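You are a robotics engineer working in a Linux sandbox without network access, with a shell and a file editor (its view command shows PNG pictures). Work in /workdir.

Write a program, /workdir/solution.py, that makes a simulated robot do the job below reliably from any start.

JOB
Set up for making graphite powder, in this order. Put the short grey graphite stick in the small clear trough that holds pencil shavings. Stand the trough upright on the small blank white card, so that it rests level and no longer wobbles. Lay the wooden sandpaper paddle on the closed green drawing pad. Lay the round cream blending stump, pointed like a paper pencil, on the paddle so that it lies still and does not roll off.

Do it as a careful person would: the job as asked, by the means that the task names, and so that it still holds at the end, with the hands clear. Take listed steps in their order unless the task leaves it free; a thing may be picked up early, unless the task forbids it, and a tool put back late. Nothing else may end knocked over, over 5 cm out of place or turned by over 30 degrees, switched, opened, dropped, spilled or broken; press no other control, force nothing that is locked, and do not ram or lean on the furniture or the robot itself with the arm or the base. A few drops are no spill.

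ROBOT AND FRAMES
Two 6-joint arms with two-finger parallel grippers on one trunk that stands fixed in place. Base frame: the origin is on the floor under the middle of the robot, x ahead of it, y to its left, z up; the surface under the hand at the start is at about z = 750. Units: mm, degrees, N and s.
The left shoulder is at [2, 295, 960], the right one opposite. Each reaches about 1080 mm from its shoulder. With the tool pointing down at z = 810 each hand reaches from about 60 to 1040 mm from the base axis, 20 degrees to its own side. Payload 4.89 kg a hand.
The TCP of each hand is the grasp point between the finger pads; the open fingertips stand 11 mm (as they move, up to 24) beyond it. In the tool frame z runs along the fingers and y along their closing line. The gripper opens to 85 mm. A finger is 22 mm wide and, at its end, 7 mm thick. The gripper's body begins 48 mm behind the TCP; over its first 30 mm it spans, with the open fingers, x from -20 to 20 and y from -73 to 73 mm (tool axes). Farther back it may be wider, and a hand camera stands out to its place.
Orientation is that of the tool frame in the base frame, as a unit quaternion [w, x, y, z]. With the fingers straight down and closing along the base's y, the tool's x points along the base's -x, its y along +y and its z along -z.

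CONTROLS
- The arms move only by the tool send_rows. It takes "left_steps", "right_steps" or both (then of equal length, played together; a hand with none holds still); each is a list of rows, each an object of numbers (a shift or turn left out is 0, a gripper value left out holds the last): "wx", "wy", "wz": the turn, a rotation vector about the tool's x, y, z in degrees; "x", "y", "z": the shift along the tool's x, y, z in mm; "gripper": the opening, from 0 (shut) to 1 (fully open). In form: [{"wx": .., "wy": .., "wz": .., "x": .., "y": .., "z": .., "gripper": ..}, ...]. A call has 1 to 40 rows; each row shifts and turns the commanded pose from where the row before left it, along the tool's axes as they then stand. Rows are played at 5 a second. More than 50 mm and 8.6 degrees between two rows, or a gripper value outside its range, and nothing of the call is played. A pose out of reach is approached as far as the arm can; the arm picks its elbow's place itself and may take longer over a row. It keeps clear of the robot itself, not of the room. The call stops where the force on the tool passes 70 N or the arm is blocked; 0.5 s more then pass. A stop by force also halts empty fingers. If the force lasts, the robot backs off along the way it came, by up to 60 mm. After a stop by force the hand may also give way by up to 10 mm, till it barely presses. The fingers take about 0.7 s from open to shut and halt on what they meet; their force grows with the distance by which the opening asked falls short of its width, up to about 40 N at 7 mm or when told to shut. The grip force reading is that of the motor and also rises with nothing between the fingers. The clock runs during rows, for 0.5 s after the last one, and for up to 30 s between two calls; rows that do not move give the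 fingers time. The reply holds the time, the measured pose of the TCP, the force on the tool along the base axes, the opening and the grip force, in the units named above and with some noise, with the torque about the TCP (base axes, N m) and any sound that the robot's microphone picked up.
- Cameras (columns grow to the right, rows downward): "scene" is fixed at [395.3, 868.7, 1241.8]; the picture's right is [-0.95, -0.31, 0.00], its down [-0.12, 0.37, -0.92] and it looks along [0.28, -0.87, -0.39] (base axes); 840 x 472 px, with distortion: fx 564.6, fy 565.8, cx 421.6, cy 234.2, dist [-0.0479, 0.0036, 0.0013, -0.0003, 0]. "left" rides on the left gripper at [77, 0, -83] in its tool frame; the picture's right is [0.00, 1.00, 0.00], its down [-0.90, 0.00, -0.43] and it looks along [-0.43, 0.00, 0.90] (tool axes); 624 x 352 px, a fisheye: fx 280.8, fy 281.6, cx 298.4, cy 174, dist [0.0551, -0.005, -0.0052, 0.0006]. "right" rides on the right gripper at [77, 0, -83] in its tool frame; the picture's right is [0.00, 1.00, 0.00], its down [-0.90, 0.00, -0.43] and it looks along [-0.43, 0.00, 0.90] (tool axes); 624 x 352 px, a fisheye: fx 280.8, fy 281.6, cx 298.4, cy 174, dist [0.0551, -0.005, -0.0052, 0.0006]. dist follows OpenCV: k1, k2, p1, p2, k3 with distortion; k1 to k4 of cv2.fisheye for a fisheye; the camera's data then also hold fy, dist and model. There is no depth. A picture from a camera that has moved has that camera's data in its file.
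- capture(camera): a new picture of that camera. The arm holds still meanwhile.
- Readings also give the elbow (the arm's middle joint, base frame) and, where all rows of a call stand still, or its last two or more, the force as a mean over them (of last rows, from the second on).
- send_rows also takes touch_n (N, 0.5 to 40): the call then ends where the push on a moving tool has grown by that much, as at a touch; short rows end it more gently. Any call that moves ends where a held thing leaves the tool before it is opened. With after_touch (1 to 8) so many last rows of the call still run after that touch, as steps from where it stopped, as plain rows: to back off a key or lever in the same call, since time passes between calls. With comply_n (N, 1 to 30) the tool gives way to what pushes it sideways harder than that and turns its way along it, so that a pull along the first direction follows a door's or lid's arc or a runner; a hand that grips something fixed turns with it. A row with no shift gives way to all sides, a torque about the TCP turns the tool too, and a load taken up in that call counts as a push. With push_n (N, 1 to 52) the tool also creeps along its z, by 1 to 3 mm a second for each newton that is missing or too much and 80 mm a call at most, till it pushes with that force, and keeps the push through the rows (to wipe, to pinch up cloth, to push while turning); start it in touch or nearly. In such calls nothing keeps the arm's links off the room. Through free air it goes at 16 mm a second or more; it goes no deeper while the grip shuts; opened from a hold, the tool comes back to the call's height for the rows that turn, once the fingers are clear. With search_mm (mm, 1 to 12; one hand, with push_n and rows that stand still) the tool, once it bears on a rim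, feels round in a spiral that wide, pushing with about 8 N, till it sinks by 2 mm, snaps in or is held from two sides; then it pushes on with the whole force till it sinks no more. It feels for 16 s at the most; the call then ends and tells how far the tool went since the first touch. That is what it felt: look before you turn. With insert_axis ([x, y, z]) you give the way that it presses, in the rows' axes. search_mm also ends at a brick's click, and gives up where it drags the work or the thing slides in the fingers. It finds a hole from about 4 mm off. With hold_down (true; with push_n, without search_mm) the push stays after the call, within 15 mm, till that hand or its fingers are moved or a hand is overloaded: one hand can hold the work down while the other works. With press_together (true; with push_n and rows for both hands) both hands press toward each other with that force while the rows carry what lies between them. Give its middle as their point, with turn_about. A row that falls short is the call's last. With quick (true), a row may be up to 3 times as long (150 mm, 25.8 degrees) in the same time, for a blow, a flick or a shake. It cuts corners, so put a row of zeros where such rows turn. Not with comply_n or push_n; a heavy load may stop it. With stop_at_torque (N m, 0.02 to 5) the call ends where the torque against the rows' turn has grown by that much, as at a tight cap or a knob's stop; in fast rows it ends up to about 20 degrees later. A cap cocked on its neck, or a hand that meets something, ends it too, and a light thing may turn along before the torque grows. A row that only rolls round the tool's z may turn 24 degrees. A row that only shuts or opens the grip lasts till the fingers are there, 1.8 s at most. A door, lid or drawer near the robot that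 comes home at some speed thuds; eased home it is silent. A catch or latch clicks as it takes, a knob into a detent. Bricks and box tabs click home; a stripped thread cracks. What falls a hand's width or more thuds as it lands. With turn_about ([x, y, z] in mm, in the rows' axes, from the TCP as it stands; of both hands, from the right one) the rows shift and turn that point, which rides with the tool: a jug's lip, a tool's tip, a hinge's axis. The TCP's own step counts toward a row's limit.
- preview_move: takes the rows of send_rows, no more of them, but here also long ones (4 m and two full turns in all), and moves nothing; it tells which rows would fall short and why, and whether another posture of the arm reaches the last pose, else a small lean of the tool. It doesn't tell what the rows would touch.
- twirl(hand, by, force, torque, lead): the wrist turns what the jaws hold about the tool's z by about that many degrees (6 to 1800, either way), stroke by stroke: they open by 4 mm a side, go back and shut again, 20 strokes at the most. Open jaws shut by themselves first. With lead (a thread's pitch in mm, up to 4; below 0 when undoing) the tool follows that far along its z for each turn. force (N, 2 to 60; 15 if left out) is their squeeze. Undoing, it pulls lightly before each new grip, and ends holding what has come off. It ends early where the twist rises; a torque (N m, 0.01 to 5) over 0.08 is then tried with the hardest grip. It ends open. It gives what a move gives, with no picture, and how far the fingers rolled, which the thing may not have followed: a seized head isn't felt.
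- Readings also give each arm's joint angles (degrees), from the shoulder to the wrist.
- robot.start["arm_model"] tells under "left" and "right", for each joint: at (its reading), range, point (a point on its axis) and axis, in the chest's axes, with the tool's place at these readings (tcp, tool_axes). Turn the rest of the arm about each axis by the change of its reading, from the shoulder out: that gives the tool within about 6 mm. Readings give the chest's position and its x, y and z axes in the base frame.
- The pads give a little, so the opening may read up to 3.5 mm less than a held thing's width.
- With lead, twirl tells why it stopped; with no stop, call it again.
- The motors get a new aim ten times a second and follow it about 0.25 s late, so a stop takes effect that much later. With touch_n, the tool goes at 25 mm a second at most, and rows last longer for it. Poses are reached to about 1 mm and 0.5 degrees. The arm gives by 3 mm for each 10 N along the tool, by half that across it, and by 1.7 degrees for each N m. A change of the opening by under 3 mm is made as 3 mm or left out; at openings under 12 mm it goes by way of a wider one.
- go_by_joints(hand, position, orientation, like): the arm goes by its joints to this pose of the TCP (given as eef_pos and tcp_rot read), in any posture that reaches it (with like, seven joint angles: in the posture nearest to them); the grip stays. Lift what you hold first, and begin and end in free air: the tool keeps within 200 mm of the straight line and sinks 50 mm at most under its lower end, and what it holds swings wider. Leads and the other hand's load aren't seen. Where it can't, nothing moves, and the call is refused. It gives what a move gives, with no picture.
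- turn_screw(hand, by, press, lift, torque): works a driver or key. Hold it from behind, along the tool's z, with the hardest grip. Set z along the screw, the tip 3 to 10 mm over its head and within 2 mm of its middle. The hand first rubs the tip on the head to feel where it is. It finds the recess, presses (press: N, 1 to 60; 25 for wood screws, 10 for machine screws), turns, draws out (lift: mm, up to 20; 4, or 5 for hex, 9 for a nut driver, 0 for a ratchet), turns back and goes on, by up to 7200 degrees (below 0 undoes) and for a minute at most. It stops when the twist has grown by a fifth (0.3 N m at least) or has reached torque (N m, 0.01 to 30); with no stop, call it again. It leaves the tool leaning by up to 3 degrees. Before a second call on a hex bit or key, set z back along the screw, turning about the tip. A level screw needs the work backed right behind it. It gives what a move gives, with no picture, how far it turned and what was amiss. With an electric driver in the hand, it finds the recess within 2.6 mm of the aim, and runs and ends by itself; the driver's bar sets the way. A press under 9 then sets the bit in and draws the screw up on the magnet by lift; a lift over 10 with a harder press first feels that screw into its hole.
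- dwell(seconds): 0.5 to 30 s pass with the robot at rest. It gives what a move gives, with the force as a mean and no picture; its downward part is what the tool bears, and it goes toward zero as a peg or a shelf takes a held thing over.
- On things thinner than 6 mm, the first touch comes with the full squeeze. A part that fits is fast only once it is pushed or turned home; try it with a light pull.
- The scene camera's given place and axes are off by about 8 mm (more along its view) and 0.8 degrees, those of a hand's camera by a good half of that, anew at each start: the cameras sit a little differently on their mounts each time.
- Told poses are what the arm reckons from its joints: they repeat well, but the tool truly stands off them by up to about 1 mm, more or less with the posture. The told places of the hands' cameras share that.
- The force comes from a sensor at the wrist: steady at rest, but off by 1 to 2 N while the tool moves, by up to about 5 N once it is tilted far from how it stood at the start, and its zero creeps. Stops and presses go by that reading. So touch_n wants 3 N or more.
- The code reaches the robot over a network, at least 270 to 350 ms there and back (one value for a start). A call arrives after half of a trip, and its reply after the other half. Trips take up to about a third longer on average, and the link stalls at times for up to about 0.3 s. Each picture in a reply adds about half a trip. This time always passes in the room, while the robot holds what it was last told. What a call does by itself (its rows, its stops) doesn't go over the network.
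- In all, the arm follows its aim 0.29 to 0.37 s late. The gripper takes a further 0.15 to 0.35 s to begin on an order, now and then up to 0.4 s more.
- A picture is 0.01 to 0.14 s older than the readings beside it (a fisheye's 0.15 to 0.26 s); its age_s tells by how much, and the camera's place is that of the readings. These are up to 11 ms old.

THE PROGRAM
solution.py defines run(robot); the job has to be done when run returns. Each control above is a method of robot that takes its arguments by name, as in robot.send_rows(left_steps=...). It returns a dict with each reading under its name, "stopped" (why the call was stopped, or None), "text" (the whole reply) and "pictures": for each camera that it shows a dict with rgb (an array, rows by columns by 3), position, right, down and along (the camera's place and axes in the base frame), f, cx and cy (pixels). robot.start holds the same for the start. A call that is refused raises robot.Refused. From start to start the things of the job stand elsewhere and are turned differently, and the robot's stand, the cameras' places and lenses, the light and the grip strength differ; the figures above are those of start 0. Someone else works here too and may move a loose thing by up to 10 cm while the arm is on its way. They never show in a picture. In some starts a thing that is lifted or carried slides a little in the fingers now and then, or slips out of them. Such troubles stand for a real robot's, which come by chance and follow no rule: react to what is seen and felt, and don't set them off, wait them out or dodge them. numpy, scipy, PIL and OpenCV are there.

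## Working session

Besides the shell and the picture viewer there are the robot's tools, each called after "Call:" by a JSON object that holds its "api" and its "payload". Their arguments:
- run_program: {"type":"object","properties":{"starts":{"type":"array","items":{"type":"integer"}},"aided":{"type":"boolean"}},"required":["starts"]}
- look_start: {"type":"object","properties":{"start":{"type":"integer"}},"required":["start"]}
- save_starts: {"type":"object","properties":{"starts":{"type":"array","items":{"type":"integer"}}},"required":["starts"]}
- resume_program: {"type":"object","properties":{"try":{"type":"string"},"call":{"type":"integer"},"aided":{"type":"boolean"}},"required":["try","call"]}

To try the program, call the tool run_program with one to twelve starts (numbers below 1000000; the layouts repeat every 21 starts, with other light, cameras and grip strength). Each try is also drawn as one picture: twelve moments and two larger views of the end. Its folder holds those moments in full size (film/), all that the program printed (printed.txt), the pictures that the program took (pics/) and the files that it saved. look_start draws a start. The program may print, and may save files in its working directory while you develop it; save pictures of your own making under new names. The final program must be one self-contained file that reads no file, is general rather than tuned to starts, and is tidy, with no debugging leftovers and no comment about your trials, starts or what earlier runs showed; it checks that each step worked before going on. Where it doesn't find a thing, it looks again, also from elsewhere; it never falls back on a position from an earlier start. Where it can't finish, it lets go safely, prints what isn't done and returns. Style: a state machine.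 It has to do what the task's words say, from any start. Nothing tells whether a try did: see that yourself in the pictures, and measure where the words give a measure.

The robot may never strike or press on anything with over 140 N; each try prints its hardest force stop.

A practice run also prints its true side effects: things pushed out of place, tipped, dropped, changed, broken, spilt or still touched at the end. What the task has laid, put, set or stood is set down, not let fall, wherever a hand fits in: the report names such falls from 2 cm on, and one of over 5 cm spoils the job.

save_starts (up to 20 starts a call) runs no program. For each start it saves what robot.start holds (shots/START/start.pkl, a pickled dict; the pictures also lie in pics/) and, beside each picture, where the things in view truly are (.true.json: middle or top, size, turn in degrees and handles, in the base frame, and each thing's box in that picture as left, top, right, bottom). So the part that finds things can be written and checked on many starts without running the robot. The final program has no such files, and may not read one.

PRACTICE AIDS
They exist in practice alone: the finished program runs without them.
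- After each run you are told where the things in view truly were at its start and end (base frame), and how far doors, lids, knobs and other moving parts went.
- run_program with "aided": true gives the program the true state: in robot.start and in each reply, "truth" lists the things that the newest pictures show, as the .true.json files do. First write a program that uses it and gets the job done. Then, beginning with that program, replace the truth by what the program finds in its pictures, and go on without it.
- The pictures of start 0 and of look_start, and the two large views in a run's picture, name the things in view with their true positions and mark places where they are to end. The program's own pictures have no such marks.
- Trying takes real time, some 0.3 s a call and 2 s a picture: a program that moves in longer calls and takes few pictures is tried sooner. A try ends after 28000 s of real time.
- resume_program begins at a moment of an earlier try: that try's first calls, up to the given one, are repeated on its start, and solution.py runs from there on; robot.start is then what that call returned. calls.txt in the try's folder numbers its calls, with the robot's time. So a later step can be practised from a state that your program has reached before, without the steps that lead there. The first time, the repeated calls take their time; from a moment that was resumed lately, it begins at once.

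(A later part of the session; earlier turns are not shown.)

Call:
{"api": "run_program", "payload": {"starts": [141,142,143,144,145,146,147], "aided": false}}

```text
start 141: the program ran to its end; ended at 329 s after 127 calls; force stops 0; side effects: none; picture: runs/047_start141/film.png
truly, at the start (base frame, mm): graphite stick middle [543.0, -606.0, 753.0], turned -82.0 degrees; shavings tray middle [543.0, -275.0, 769.0], turned -14.0 degrees; small mount board middle [487.0, -124.0, 751.0], turned -169.0 degrees; sandpaper lead pointer middle [826.0, -310.0, 754.0], turned -169.0 degrees; drawing pad middle [479.0, 101.0, 755.0], turned -113.0 degrees; blending stump middle [792.0, 528.0, 755.0], turned -150.0 degrees; sharpener crank middle [625.0, -677.0, 830.0], turned to 90.0 degrees (shut 0.0, open 360.0); shading study middle [830.0, -445.0, 751.0], turned -2.0 degrees; drawing pencil middle [798.0, 4.0, 753.0], turned -1.0 degrees; drawing pencil middle [803.0, -4.0, 753.0], turned -1.0 degrees; drawing pencil middle [805.0, -12.0, 753.0], turned -1.0 degrees; drawing pencil middle [807.0, 120.0, 754.0], turned 71.0 degrees; block eraser middle [750.0, -125.0, 756.0], turned 10.0 degrees; eraser button middle [804.0, -197.0, 769.0], slid to -0.0 (shut 0.0, open 2.0); battery eraser middle [783.0, -194.0, 759.0], turned -6.0 degrees; spray button middle [1050.0, -450.0, 887.0], slid to -0.0 (shut 0.0, open 6.0)
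truly, at the end (base frame, mm): graphite stick middle [494.0, -120.0, 760.0], turned -57.0 degrees; shavings tray middle [483.0, -126.0, 771.0], turned -64.0 degrees; small mount board middle [487.0, -124.0, 751.0], turned -169.0 degrees; sandpaper lead pointer middle [474.0, 104.0, 764.0], turned -173.0 degrees; drawing pad middle [479.0, 101.0, 755.0], turned -113.0 degrees; blending stump middle [442.0, 97.0, 774.0], turned -172.0 degrees; sharpener crank middle [625.0, -677.0, 830.0], turned to 90.0 degrees (shut 0.0, open 360.0); sponge middle [650.0, 850.0, 766.0]
truly, parts that move: sharpener crank turns from 0 (shut) to 360 (open) degrees: 90 at the start, 90 to 90 on the way, 90 at the end; eraser button slides from 0 (shut) to 2 (open) mm: -0 at the start, -0 to -0 on the way, -0 at the end; spray button slides from 0 (shut) to 6 (open) mm: -0 at the start, -0 to -0 on the way, -0 at the end; lamp arm turns from 0 (shut) to -70 (open) degrees: -0 at the start, -0 to -0 on the way, -0 at the end; lamp switch turns from -9 (shut) to 9 (open) degrees: 9 at the start, 9 to 9 on the way, 9 at the end; right desk drawer slides from 0 (shut) to 330 (open) mm: 0 at the start, 0 to 0 on the way, 0 at the end; lamp head turns from 0 (shut) to 45 (open) degrees: -0 at the start, -0 to -0 on the way, -0 at the end; eraser nib turns from 0 (shut) to 360 (open) degrees: -0 at the start, -0 to -0 on the way, -0 at the end
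Done: stick in the trough, trough on the card, paddle on the pad, stump on the paddle.

start 142: the program ran to its end; ended at 401 s after 145 calls; force stops 0; side effects: none; picture: runs/047_start142/film.png
truly, at the start (base frame, mm): graphite stick middle [526.0, -435.0, 753.0], turned -138.0 degrees; shavings tray middle [585.0, -353.0, 769.0], turned -13.0 degrees; small mount board middle [645.0, -32.0, 751.0], turned -163.0 degrees; sandpaper lead pointer middle [771.0, -288.0, 754.0], turned -150.0 degrees; drawing pad middle [695.0, 180.0, 755.0], turned -3.0 degrees; blending stump middle [736.0, 414.0, 755.0], turned 67.0 degrees; sharpener crank middle [725.0, -677.0, 830.0], turned to 90.0 degrees (shut 0.0, open 360.0); shading study middle [930.0, -445.0, 751.0], turned -2.0 degrees; battery eraser middle [883.0, -195.0, 759.0], turned -6.0 degrees
truly, at the end (base frame, mm): graphite stick middle [651.0, -31.0, 760.0], turned 136.0 degrees; shavings tray middle [640.0, -35.0, 771.0], turned -58.0 degrees; small mount board middle [645.0, -32.0, 751.0], turned -163.0 degrees; sandpaper lead pointer middle [694.0, 169.0, 764.0], turned -123.0 degrees; drawing pad middle [695.0, 180.0, 755.0], turned -3.0 degrees; blending stump middle [679.0, 143.0, 774.0], turned 57.0 degrees; sharpener crank middle [725.0, -677.0, 830.0], turned to 90.0 degrees (shut 0.0, open 360.0)
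truly, parts that move: sharpener crank turns from 0 (shut) to 360 (open) degrees: 90 at the start, 90 to 90 on the way, 90 at the end; left desk drawer slides from 0 (shut) to 330 (open) mm: 0 at the start, 0 to 0 on the way, 0 at the end; eraser button slides from 0 (shut) to 2 (open) mm: -0 at the start, -0 to -0 on the way, -0 at the end; eraser nib turns from 0 (shut) to 360 (open) degrees: -0 at the start, -0 to -0 on the way, -0 at the end; right desk drawer slides from 0 (shut) to 330 (open) mm: 0 at the start, 0 to 0 on the way, 0 at the end
Done: stick in the trough, trough on the card, paddle on the pad, stump on the paddle.

start 143: the program ran to its end; ended at 332 s after 129 calls; force stops 0; side effects: none; picture: runs/047_start143/film.png
truly, at the start (base frame, mm): graphite stick middle [724.0, -216.0, 753.0], turned 113.0 degrees; shavings tray middle [696.0, -415.0, 769.0], turned -18.0 degrees; small mount board middle [575.0, -263.0, 751.0], turned 136.0 degrees; sandpaper lead pointer middle [935.0, -330.0, 754.0], turned -5.0 degrees; drawing pad middle [535.0, 256.0, 755.0], turned 77.0 degrees; blending stump middle [774.0, 390.0, 755.0], turned 8.0 degrees; sharpener crank middle [675.0, -677.0, 830.0], turned to 90.0 degrees (shut 0.0, open 360.0); drawing pencil middle [848.0, 4.0, 753.0], turned -1.0 degrees; drawing pencil middle [857.0, 120.0, 754.0], turned 71.0 degrees; drawing pencil middle [853.0, -4.0, 753.0], turned -1.0 degrees; drawing pencil middle [855.0, -12.0, 753.0], turned -1.0 degrees; block eraser middle [800.0, -125.0, 756.0], turned 10.0 degrees; sketch sheet middle [875.0, 158.0, 750.0], its own corners [[726.0, 262.0, 750.0], [727.0, 52.0, 750.0], [1024.0, 53.0, 750.0], [1023.0, 263.0, 750.0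]], 100% lying open
truly, at the end (base frame, mm): graphite stick middle [573.0, -258.0, 760.0], turned -179.0 degrees; shavings tray middle [578.0, -267.0, 771.0], turned 31.0 degrees; small mount board middle [575.0, -263.0, 751.0], turned 136.0 degrees; sandpaper lead pointer middle [542.0, 255.0, 764.0], turned -43.0 degrees; drawing pad middle [535.0, 256.0, 755.0], turned 77.0 degrees; blending stump middle [565.0, 232.0, 774.0], turned -44.0 degrees; sharpener crank middle [675.0, -677.0, 830.0], turned to 90.0 degrees (shut 0.0, open 360.0)
truly, parts that move: sharpener crank turns from 0 (shut) to 360 (open) degrees: 90 at the start, 90 to 90 on the way, 90 at the end; lamp switch turns from -9 (shut) to 9 (open) degrees: 9 at the start, 9 to 9 on the way, 9 at the end; left desk drawer slides from 0 (shut) to 330 (open) mm: 0 at the start, 0 to 0 on the way, 0 at the end; right desk drawer slides from 0 (shut) to 330 (open) mm: 0 at the start, 0 to 0 on the way, 0 at the end; eraser button slides from 0 (shut) to 2 (open) mm: -0 at the start, -0 to -0 on the way, -0 at the end; eraser nib turns from 0 (shut) to 360 (open) degrees: -0 at the start, -0 to -0 on the way, -0 at the end; spray button slides from 0 (shut) to 6 (open) mm: -0 at the start, -0 to -0 on the way, -0 at the end
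Done: stick in the trough, trough on the card, paddle on the pad, stump on the paddle.

start 144: the program ran to its end; ended at 282 s after 115 calls; force stops 0; side effects: none; picture: runs/047_start144/film.png
truly, at the start (base frame, mm): graphite stick middle [530.0, -541.0, 753.0], turned 84.0 degrees; shavings tray middle [611.0, -34.0, 769.0], turned -49.0 degrees; small mount board middle [480.0, 11.0, 751.0], turned -100.0 degrees; sandpaper lead pointer middle [605.0, -259.0, 754.0], turned 91.0 degrees; drawing pad middle [508.0, 289.0, 755.0], turned -134.0 degrees; blending stump middle [727.0, 390.0, 755.0], turned -6.0 degrees; sharpener crank middle [625.0, -627.0, 830.0], turned to 90.0 degrees (shut 0.0, open 360.0); shading study middle [830.0, -395.0, 751.0], turned -2.0 degrees; battery eraser middle [784.0, -144.0, 759.0], turned -6.0 degrees; eraser button middle [804.0, -147.0, 769.0], slid to -0.0 (shut 0.0, open 2.0); drawing pencil middle [798.0, 54.0, 753.0], turned -1.0 degrees; drawing pencil middle [803.0, 46.0, 753.0], turned -1.0 degrees; drawing pencil middle [807.0, 170.0, 754.0], turned 71.0 degrees; drawing pencil middle [805.0, 38.0, 753.0], turned -1.0 degrees; block eraser middle [750.0, -75.0, 756.0], turned 10.0 degrees; sketch sheet middle [825.0, 208.0, 750.0], its own corners [[676.0, 312.0, 750.0], [677.0, 102.0, 750.0], [974.0, 103.0, 750.0], [973.0, 313.0, 750.0]], 100% lying open
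truly, at the end (base frame, mm): graphite stick middle [485.0, 13.0, 760.0], turned 120.0 degrees; shavings tray middle [480.0, 5.0, 771.0], turned -25.0 degrees; small mount board middle [480.0, 11.0, 751.0], turned -100.0 degrees; sandpaper lead pointer middle [503.0, 293.0, 764.0], turned -14.0 degrees; drawing pad middle [508.0, 289.0, 755.0], turned -134.0 degrees; blending stump middle [534.0, 284.0, 774.0], turned -15.0 degrees; sharpener crank middle [625.0, -627.0, 830.0], turned to 90.0 degrees (shut 0.0, open 360.0); left desk drawer middle [600.0, 570.0, 654.0], slid to 0.0 (shut 0.0, open 330.0)
truly, parts that move: sharpener crank turns from 0 (shut) to 360 (open) degrees: 90 at the start, 90 to 90 on the way, 90 at the end; eraser button slides from 0 (shut) to 2 (open) mm: -0 at the start, -0 to -0 on the way, -0 at the end; lamp switch turns from -9 (shut) to 9 (open) degrees: 9 at the start, 9 to 9 on the way, 9 at the end; right desk drawer slides from 0 (shut) to 330 (open) mm: 0 at the start, 0 to 0 on the way, 0 at the end; left desk drawer slides from 0 (shut) to 330 (open) mm: 0 at the start, 0 to 0 on the way, 0 at the end; spray button slides from 0 (shut) to 6 (open) mm: -0 at the start, -0 to -0 on the way, -0 at the end; eraser nib turns from 0 (shut) to 360 (open) degrees: -0 at the start, -0 to -0 on the way, -0 at the end
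Done: stick in the trough, trough on the card, paddle on the pad, stump on the paddle.

start 145: the program ran to its end; ended at 359 s after 133 calls; force stops 0; side effects: none; picture: runs/047_start145/film.png
truly, at the start (base frame, mm): graphite stick middle [468.0, -466.0, 753.0], turned -20.0 degrees; shavings tray middle [559.0, -175.0, 769.0], turned -78.0 degrees; small mount board middle [568.0, -24.0, 751.0], turned 28.0 degrees; sandpaper lead pointer middle [789.0, -270.0, 754.0], turned -21.0 degrees; drawing pad middle [566.0, 311.0, 755.0], turned 161.0 degrees; blending stump middle [875.0, 578.0, 755.0], turned -24.0 degrees; drawing pencil middle [857.0, 170.0, 754.0], turned 71.0 degrees; sketch sheet middle [875.0, 208.0, 750.0], its own corners [[726.0, 312.0, 750.0], [727.0, 102.0, 750.0], [1024.0, 103.0, 750.0], [1023.0, 313.0, 750.0]], 100% lying open; sharpener crank middle [675.0, -627.0, 830.0], turned to 90.0 degrees (shut 0.0, open 360.0); shading study middle [880.0, -395.0, 751.0], turned -2.0 degrees; drawing pencil middle [848.0, 54.0, 753.0], turned -1.0 degrees; drawing pencil middle [853.0, 46.0, 753.0], turned -1.0 degrees; battery eraser middle [834.0, -144.0, 759.0], turned -6.0 degrees; drawing pencil middle [855.0, 38.0, 753.0], turned -1.0 degrees; eraser button middle [854.0, -147.0, 769.0], slid to -0.0 (shut 0.0, open 2.0); blending brush middle [880.0, 500.0, 754.0], turned 0.0 degrees
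truly, at the end (base frame, mm): graphite stick middle [575.0, -23.0, 760.0], turned -33.0 degrees; shavings tray middle [563.0, -25.0, 771.0], turned -76.0 degrees; small mount board middle [568.0, -24.0, 751.0], turned 28.0 degrees; sandpaper lead pointer middle [568.0, 318.0, 764.0], turned -81.0 degrees; drawing pad middle [566.0, 311.0, 755.0], turned 161.0 degrees; blending stump middle [573.0, 287.0, 774.0], turned 99.0 degrees; sharpener crank middle [675.0, -627.0, 830.0], turned to 90.0 degrees (shut 0.0, open 360.0)
truly, parts that move: sharpener crank turns from 0 (shut) to 360 (open) degrees: 90 at the start, 90 to 90 on the way, 90 at the end; eraser button slides from 0 (shut) to 2 (open) mm: -0 at the start, -0 to -0 on the way, -0 at the end; right desk drawer slides from 0 (shut) to 330 (open) mm: 0 at the start, 0 to 0 on the way, 0 at the end; lamp switch turns from -9 (shut) to 9 (open) degrees: 9 at the start, 9 to 9 on the way, 9 at the end; lamp arm turns from 0 (shut) to -70 (open) degrees: -0 at the start, -0 to -0 on the way, -0 at the end; left desk drawer slides from 0 (shut) to 330 (open) mm: 0 at the start, 0 to 0 on the way, 0 at the end; eraser nib turns from 0 (shut) to 360 (open) degrees: -0 at the start, -0 to -0 on the way, -0 at the end; spray button slides from 0 (shut) to 6 (open) mm: -0 at the start, -0 to -0 on the way, -0 at the end
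Done: stick in the trough, trough on the card, paddle on the pad, stump on the paddle.

start 146: the program ran to its end; ended at 310 s after 117 calls; force stops 0; side effects: none; picture: runs/047_start146/film.png
truly, at the start (base frame, mm): graphite stick middle [641.0, -435.0, 753.0], turned 11.0 degrees; shavings tray middle [721.0, -260.0, 769.0], turned 28.0 degrees; small mount board middle [659.0, -19.0, 751.0], turned 164.0 degrees; sandpaper lead pointer middle [944.0, -312.0, 754.0], turned 2.0 degrees; drawing pad middle [619.0, 350.0, 755.0], turned -95.0 degrees; blending stump middle [900.0, 372.0, 755.0], turned 46.0 degrees; right desk drawer middle [700.0, -220.0, 654.0], slid to 0.0 (shut 0.0, open 330.0); sharpener crank middle [725.0, -677.0, 830.0], turned to 90.0 degrees (shut 0.0, open 360.0); battery eraser middle [883.0, -195.0, 759.0], turned -6.0 degrees; drawing pencil middle [907.0, 120.0, 754.0], turned 71.0 degrees; block eraser middle [850.0, -125.0, 756.0], turned 10.0 degrees; drawing pencil middle [898.0, 4.0, 753.0], turned -1.0 degrees; eraser button middle [904.0, -197.0, 769.0], slid to -0.0 (shut 0.0, open 2.0); drawing pencil middle [903.0, -4.0, 753.0], turned -1.0 degrees
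truly, at the end (base frame, mm): graphite stick middle [653.0, -18.0, 760.0], turned 74.0 degrees; shavings tray middle [663.0, -22.0, 771.0], turned 58.0 degrees; small mount board middle [659.0, -19.0, 751.0], turned 164.0 degrees; sandpaper lead pointer middle [611.0, 335.0, 764.0], turned 15.0 degrees; drawing pad middle [619.0, 350.0, 755.0], turned -95.0 degrees; blending stump middle [642.0, 345.0, 774.0], turned 16.0 degrees; sharpener crank middle [725.0, -677.0, 830.0], turned to 90.0 degrees (shut 0.0, open 360.0)
truly, parts that move: right desk drawer slides from 0 (shut) to 330 (open) mm: 0 at the start, 0 to 0 on the way, 0 at the end; sharpener crank turns from 0 (shut) to 360 (open) degrees: 90 at the start, 90 to 90 on the way, 90 at the end; eraser button slides from 0 (shut) to 2 (open) mm: -0 at the start, -0 to -0 on the way, -0 at the end; left desk drawer slides from 0 (shut) to 330 (open) mm: 0 at the start, 0 to 0 on the way, 0 at the end; eraser nib turns from 0 (shut) to 360 (open) degrees: -0 at the start, -0 to -0 on the way, -0 at the end; lamp switch turns from -9 (shut) to 9 (open) degrees: 9 at the start, 9 to 9 on the way, 9 at the end
Done: stick in the trough, trough on the card, paddle on the pad, stump on the paddle.

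start 147: the program ran to its end; ended at 309 s after 117 calls; force stops 0; side effects: none; picture: runs/047_start147/film.png
truly, at the start (base frame, mm): graphite stick middle [629.0, -515.0, 753.0], turned 119.0 degrees; shavings tray middle [493.0, -411.0, 769.0], turned -23.0 degrees; small mount board middle [546.0, -117.0, 751.0], turned -19.0 degrees; sandpaper lead pointer middle [988.0, -219.0, 754.0], turned 52.0 degrees; drawing pad middle [597.0, 159.0, 755.0], turned -75.0 degrees; blending stump middle [920.0, 376.0, 755.0], turned 57.0 degrees; drawing pencil middle [848.0, 54.0, 753.0], turned -1.0 degrees; drawing pencil middle [853.0, 46.0, 753.0], turned -1.0 degrees; drawing pencil middle [855.0, 39.0, 753.0], turned -1.0 degrees; block eraser middle [800.0, -75.0, 756.0], turned 10.0 degrees; drawing pencil middle [857.0, 170.0, 754.0], turned 71.0 degrees; sharpener crank middle [675.0, -626.0, 830.0], turned to 90.0 degrees (shut 0.0, open 360.0); sketch sheet middle [875.0, 208.0, 750.0], its own corners [[726.0, 313.0, 750.0], [727.0, 103.0, 750.0], [1024.0, 103.0, 750.0], [1023.0, 313.0, 750.0]], 100% lying open; blue artificial flower bunch middle [947.0, 58.0, 784.0], turned -90.0 degrees; yellow artificial flower bunch middle [944.0, 70.0, 782.0], turned -90.0 degrees; paper slip middle [922.0, 95.0, 750.0], its own corners [[950.0, 101.0, 750.0], [893.0, 100.0, 750.0], [893.0, 90.0, 750.0], [950.0, 90.0, 750.0]], 100% lying open
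truly, at the end (base frame, mm): graphite stick middle [542.0, -114.0, 760.0], turned -160.0 degrees; shavings tray middle [548.0, -121.0, 771.0], turned 56.0 degrees; small mount board middle [546.0, -117.0, 751.0], turned -19.0 degrees; sandpaper lead pointer middle [592.0, 157.0, 764.0], turned 45.0 degrees; drawing pad middle [597.0, 159.0, 755.0], turned -75.0 degrees; blending stump middle [615.0, 180.0, 774.0], turned 46.0 degrees; sharpener crank middle [675.0, -626.0, 830.0], turned to 90.0 degrees (shut 0.0, open 360.0)
truly, parts that move: sharpener crank turns from 0 (shut) to 360 (open) degrees: 90 at the start, 90 to 90 on the way, 90 at the end; lamp switch turns from -9 (shut) to 9 (open) degrees: 9 at the start, 9 to 9 on the way, 9 at the end; left desk drawer slides from 0 (shut) to 330 (open) mm: 0 at the start, 0 to 0 on the way, 0 at the end; right desk drawer slides from 0 (shut) to 330 (open) mm: 0 at the start, 0 to 0 on the way, 0 at the end; eraser button slides from 0 (shut) to 2 (open) mm: -0 at the start, -0 to -0 on the way, -0 at the end; eraser nib turns from 0 (shut) to 360 (open) degrees: -0 at the start, -0 to -0 on the way, -0 at the end; spray button slides from 0 (shut) to 6 (open) mm: -0 at the start, -0 to -0 on the way, -0 at the end
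Done: stick in the trough, trough on the card, paddle on the pad, stump on the paddle.
```

```bash
cd /workdir && for d in runs/04[567]_start*; do printf "%s " ${d#runs/}; awk '{k=$4; c=(k=="send_rows")?"m":(k=="capture")?"C":(k=="dwell")?"D":"?"; if(NR>21) printf "%s", c} END{print ""}' $d/calls.txt | python -c "
import sys,re; print(re.sub('m+',lambda m:str(len(m.group())),sys.stdin.read().strip()).replace('C','C '))"; done; cmp solution.py runs/047_start147/solution.py && echo same
cat > dev/sheet_mid.py <<'EOF'
import sys, glob, cv2, numpy as np, os
rows=[]
for a in sys.argv[2:]:
    s,first=a.split(':'); d=glob.glob(f"runs/04[567]_start{s}")[0]
    ims=[]
    for p in sorted(glob.glob(d+"/pics/*.png"))[17+int(first):][:7]:
        im=cv2.resize(cv2.imread(p),(270,152),interpolation=cv2.INTER_AREA)
        cv2.putText(im,s+" "+os.path.basename(p)[:-4],(3,14),0,0.45,(0,255,255),1); ims.append(im)
    while len(ims)<7: ims.append(np.zeros_like(ims[0]))
    rows.append(np.hstack(ims))
cv2.imwrite(sys.argv[1],np.vstack(rows))
EOF
```

```text
045_start114 3C 6C 4D3DC 2C 6C 5D3DC 2C 6C 5D3DC 4C 6C 4D3DC 3C 3C DC DC 1
045_start127 3C 6C 4D3DC 2C 6C 4D3DC 2C 2C 2C 3C 10C 2C 7C 4D3DC 4C 6C 4D3DC 3C 3C DC DC 1
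045_start128 3C 6C 4D3DC 2C 6C 4D3DC 2C 7C 4D3DC 4C 6C 4D3DC 2C 2C DC DC 1
045_start129 3C 2C 2C 3C 2C 9D4C 6C 4D3DC 2C 6C 8D4C 2C 6C 4D3DC 2C 6C 4D3DC 4C 6C 4D3DC 3C 3C 2C DC DC 1
045_start130 4C 6C 4D3DC 2C 6C 4D3DC 2C 2C 2C 3C 2C 6C 4D3DC 3C 6C 4D3DC 3C 3C DC DC 1
045_start131 3C 6C 4D3DC 2C 6C 4D3DC 2C 6C 4D3DC 4C 6C 4D3DC 3C 3C DC DC 1
045_start132 3C 6C 4D3DC 2C 6C 4D3DC 4C 6C 4D3DC 2C 6C 4D3DC 2C 2C DC DC 1
045_start133 3C 6C 4D3DC 2C 6C 4D3DC 2C 8D2C 3C 6C 5D3DC 2C 6C 4D3DC 3C 3C DC DC 1
046_start134 3C 6C 4D3DC 2C 6C 1C 4D3DC 2C 2C 2C 2C 6C 4D3DC 4C 6C 4D3DC 3C 2C 3C DC DC 1
046_start135 3C 6C 4D3DC 2C 6C 4D3DC 2C 6C 5D3DC 4C 6C 4D3DC 3C 3C DC DC 1
046_start136 3C 6C 4D3DC 2C 6C 5D3DC 2C 7C 5D3DC 3C 6C 4D3DC 3C 3C DC DC 1
046_start137 3C 6C 4D3DC 2C 6C 4D3DC 2C 8D2C 4C 6C 4D3DC 2C 6C 4D3DC 3C 3C DC DC 1
046_start138 3C 6C 4D3DC 2C 6C 4D3DC 4C 6C 4D3DC 2C 6C 4D3DC 3C 3C DC DC 1
046_start139 3C 6C 5D3DC 2C 6C 4D3DC 2C 6C 5D3DC 4C 6C 4D3DC 3C 3C DC DC 1
046_start140 3C 6C 4D3DC 2C 6C 4D3DC 2C 6C 4D3DC 4C 6C 4D3DC 2C 2C DC DC 1
047_start141 3C 6C 4D3DC 2C 6C 5D3DC 2C 6C 5D3DC 3C 6C 4D3DC 2C 2C 3C 3C 2C DC DC 1
047_start142 3C 6C 4D3DC 2C 6C 4D3DC 2C 8D4C 2C 2C 2C 2C 3C 6C 4D3DC 2C 6C 4D3DC 3C 3C DC DC 1
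047_start143 3C 6C 4D3DC 2C 6C 4D3DC 2C 8C 2C 6C 4D3DC 4C 6C 4D3DC 3C 3C DC DC 1
047_start144 3C 6C 4D3DC 3C 6C 4D3DC 2C 6C 5D3DC 2C 6C 4D3DC 2C 2C DC DC 1
047_start145 3C 6C 4D3DC 2C 6C 4D3DC 2C 8C 2C 2C 6C 5D3DC 4C 6C 4D3DC 3C 3C DC DC 1
047_start146 3C 6C 4D3DC 2C 6C 4D3DC 2C 6C 4D3DC 4C 6C 4D3DC 3C 3C DC DC 1
047_start147 3C 6C 4D3DC 2C 6C 4D3DC 2C 6C 4D3DC 4C 6C 4D3DC 3C 3C DC DC 1
same
```

View /workdir/runs/045_start129/film.png

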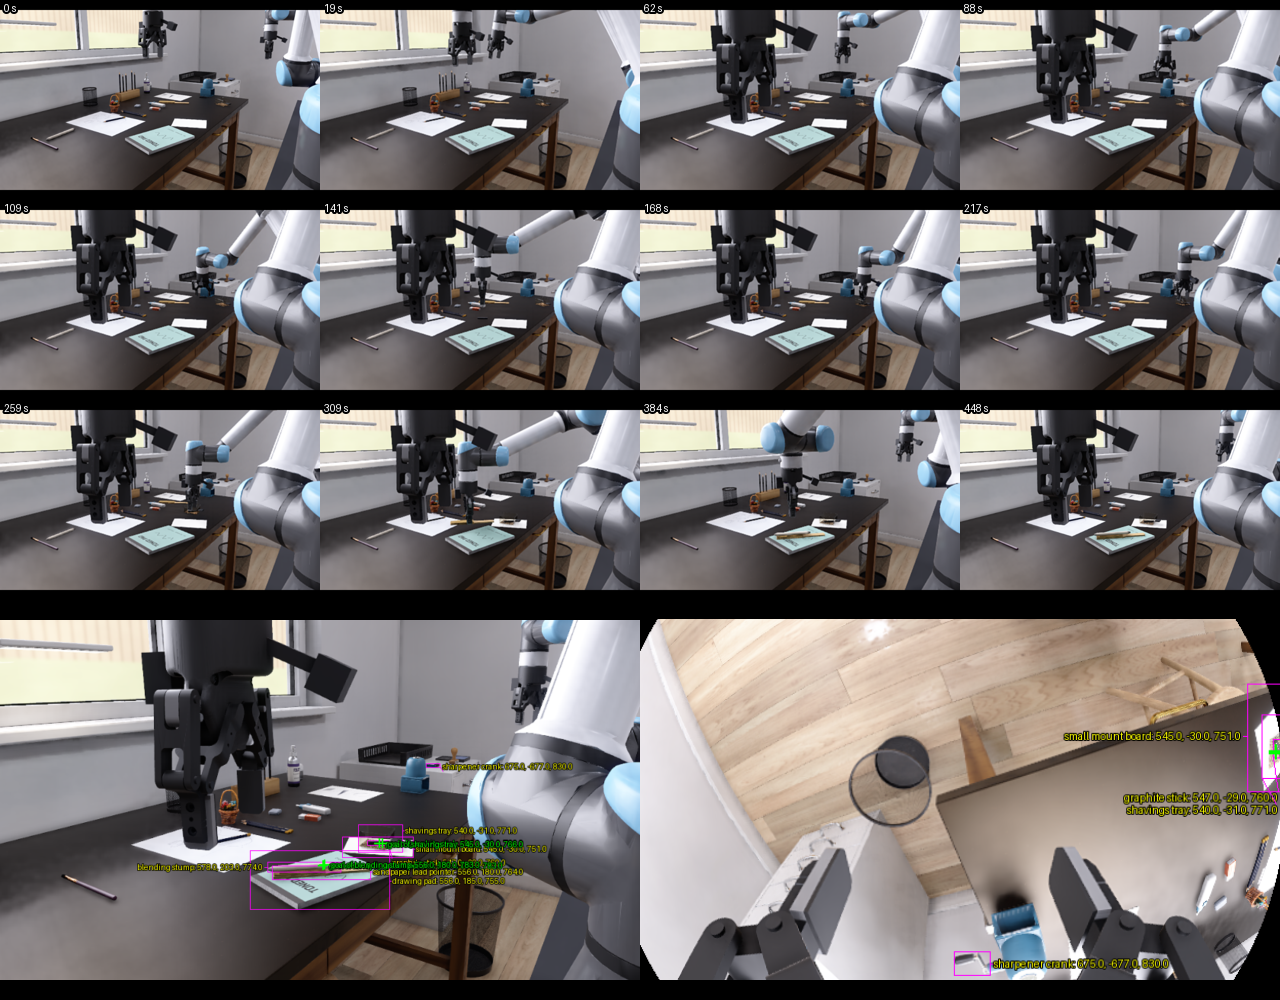

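```bash
cd /workdir && python dev/sheet_mid.py dev/mid.png 129:8 133:6 137:6 142:6 143:6 145:6 134:6 141:11
```

```text
(no output)
```

View /workdir/dev/mid.png

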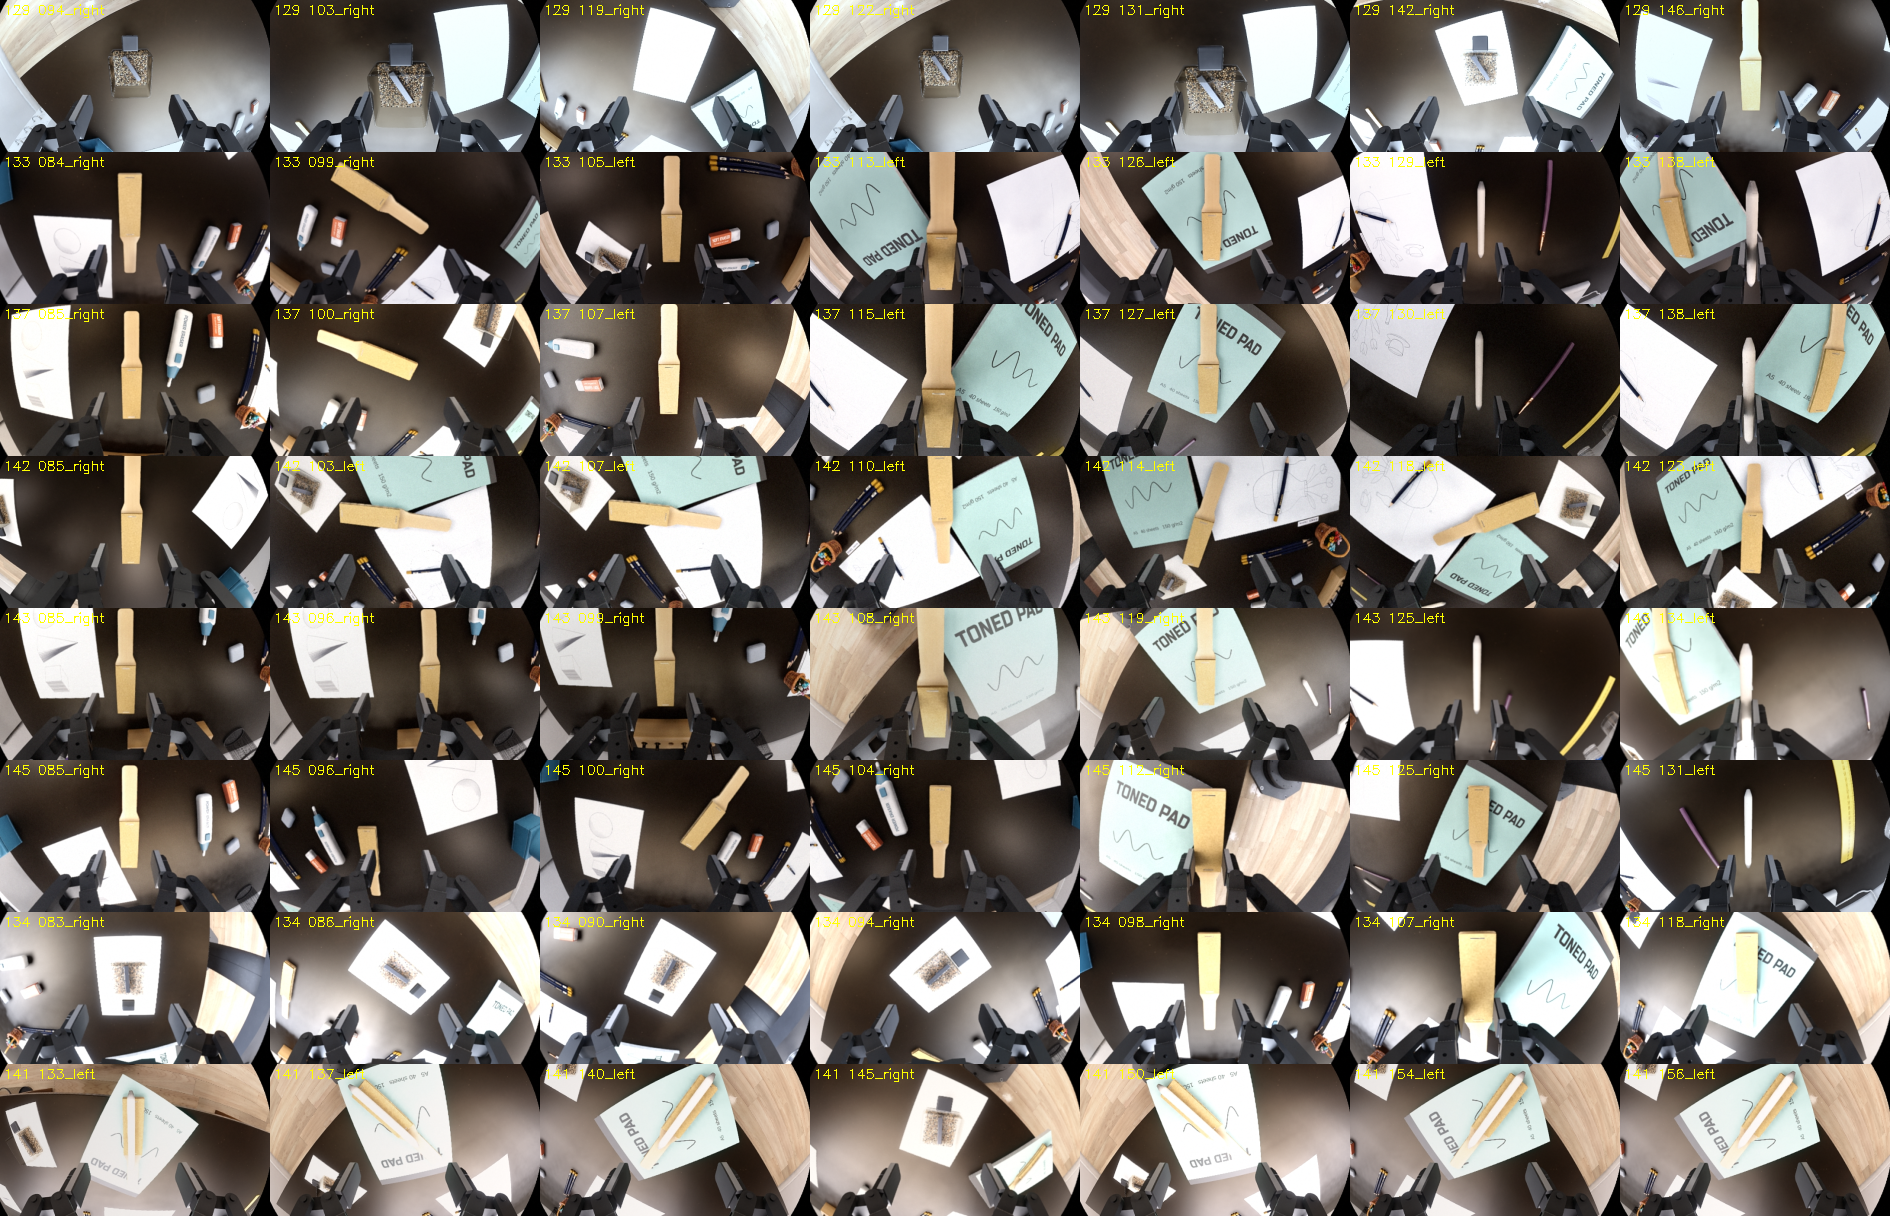

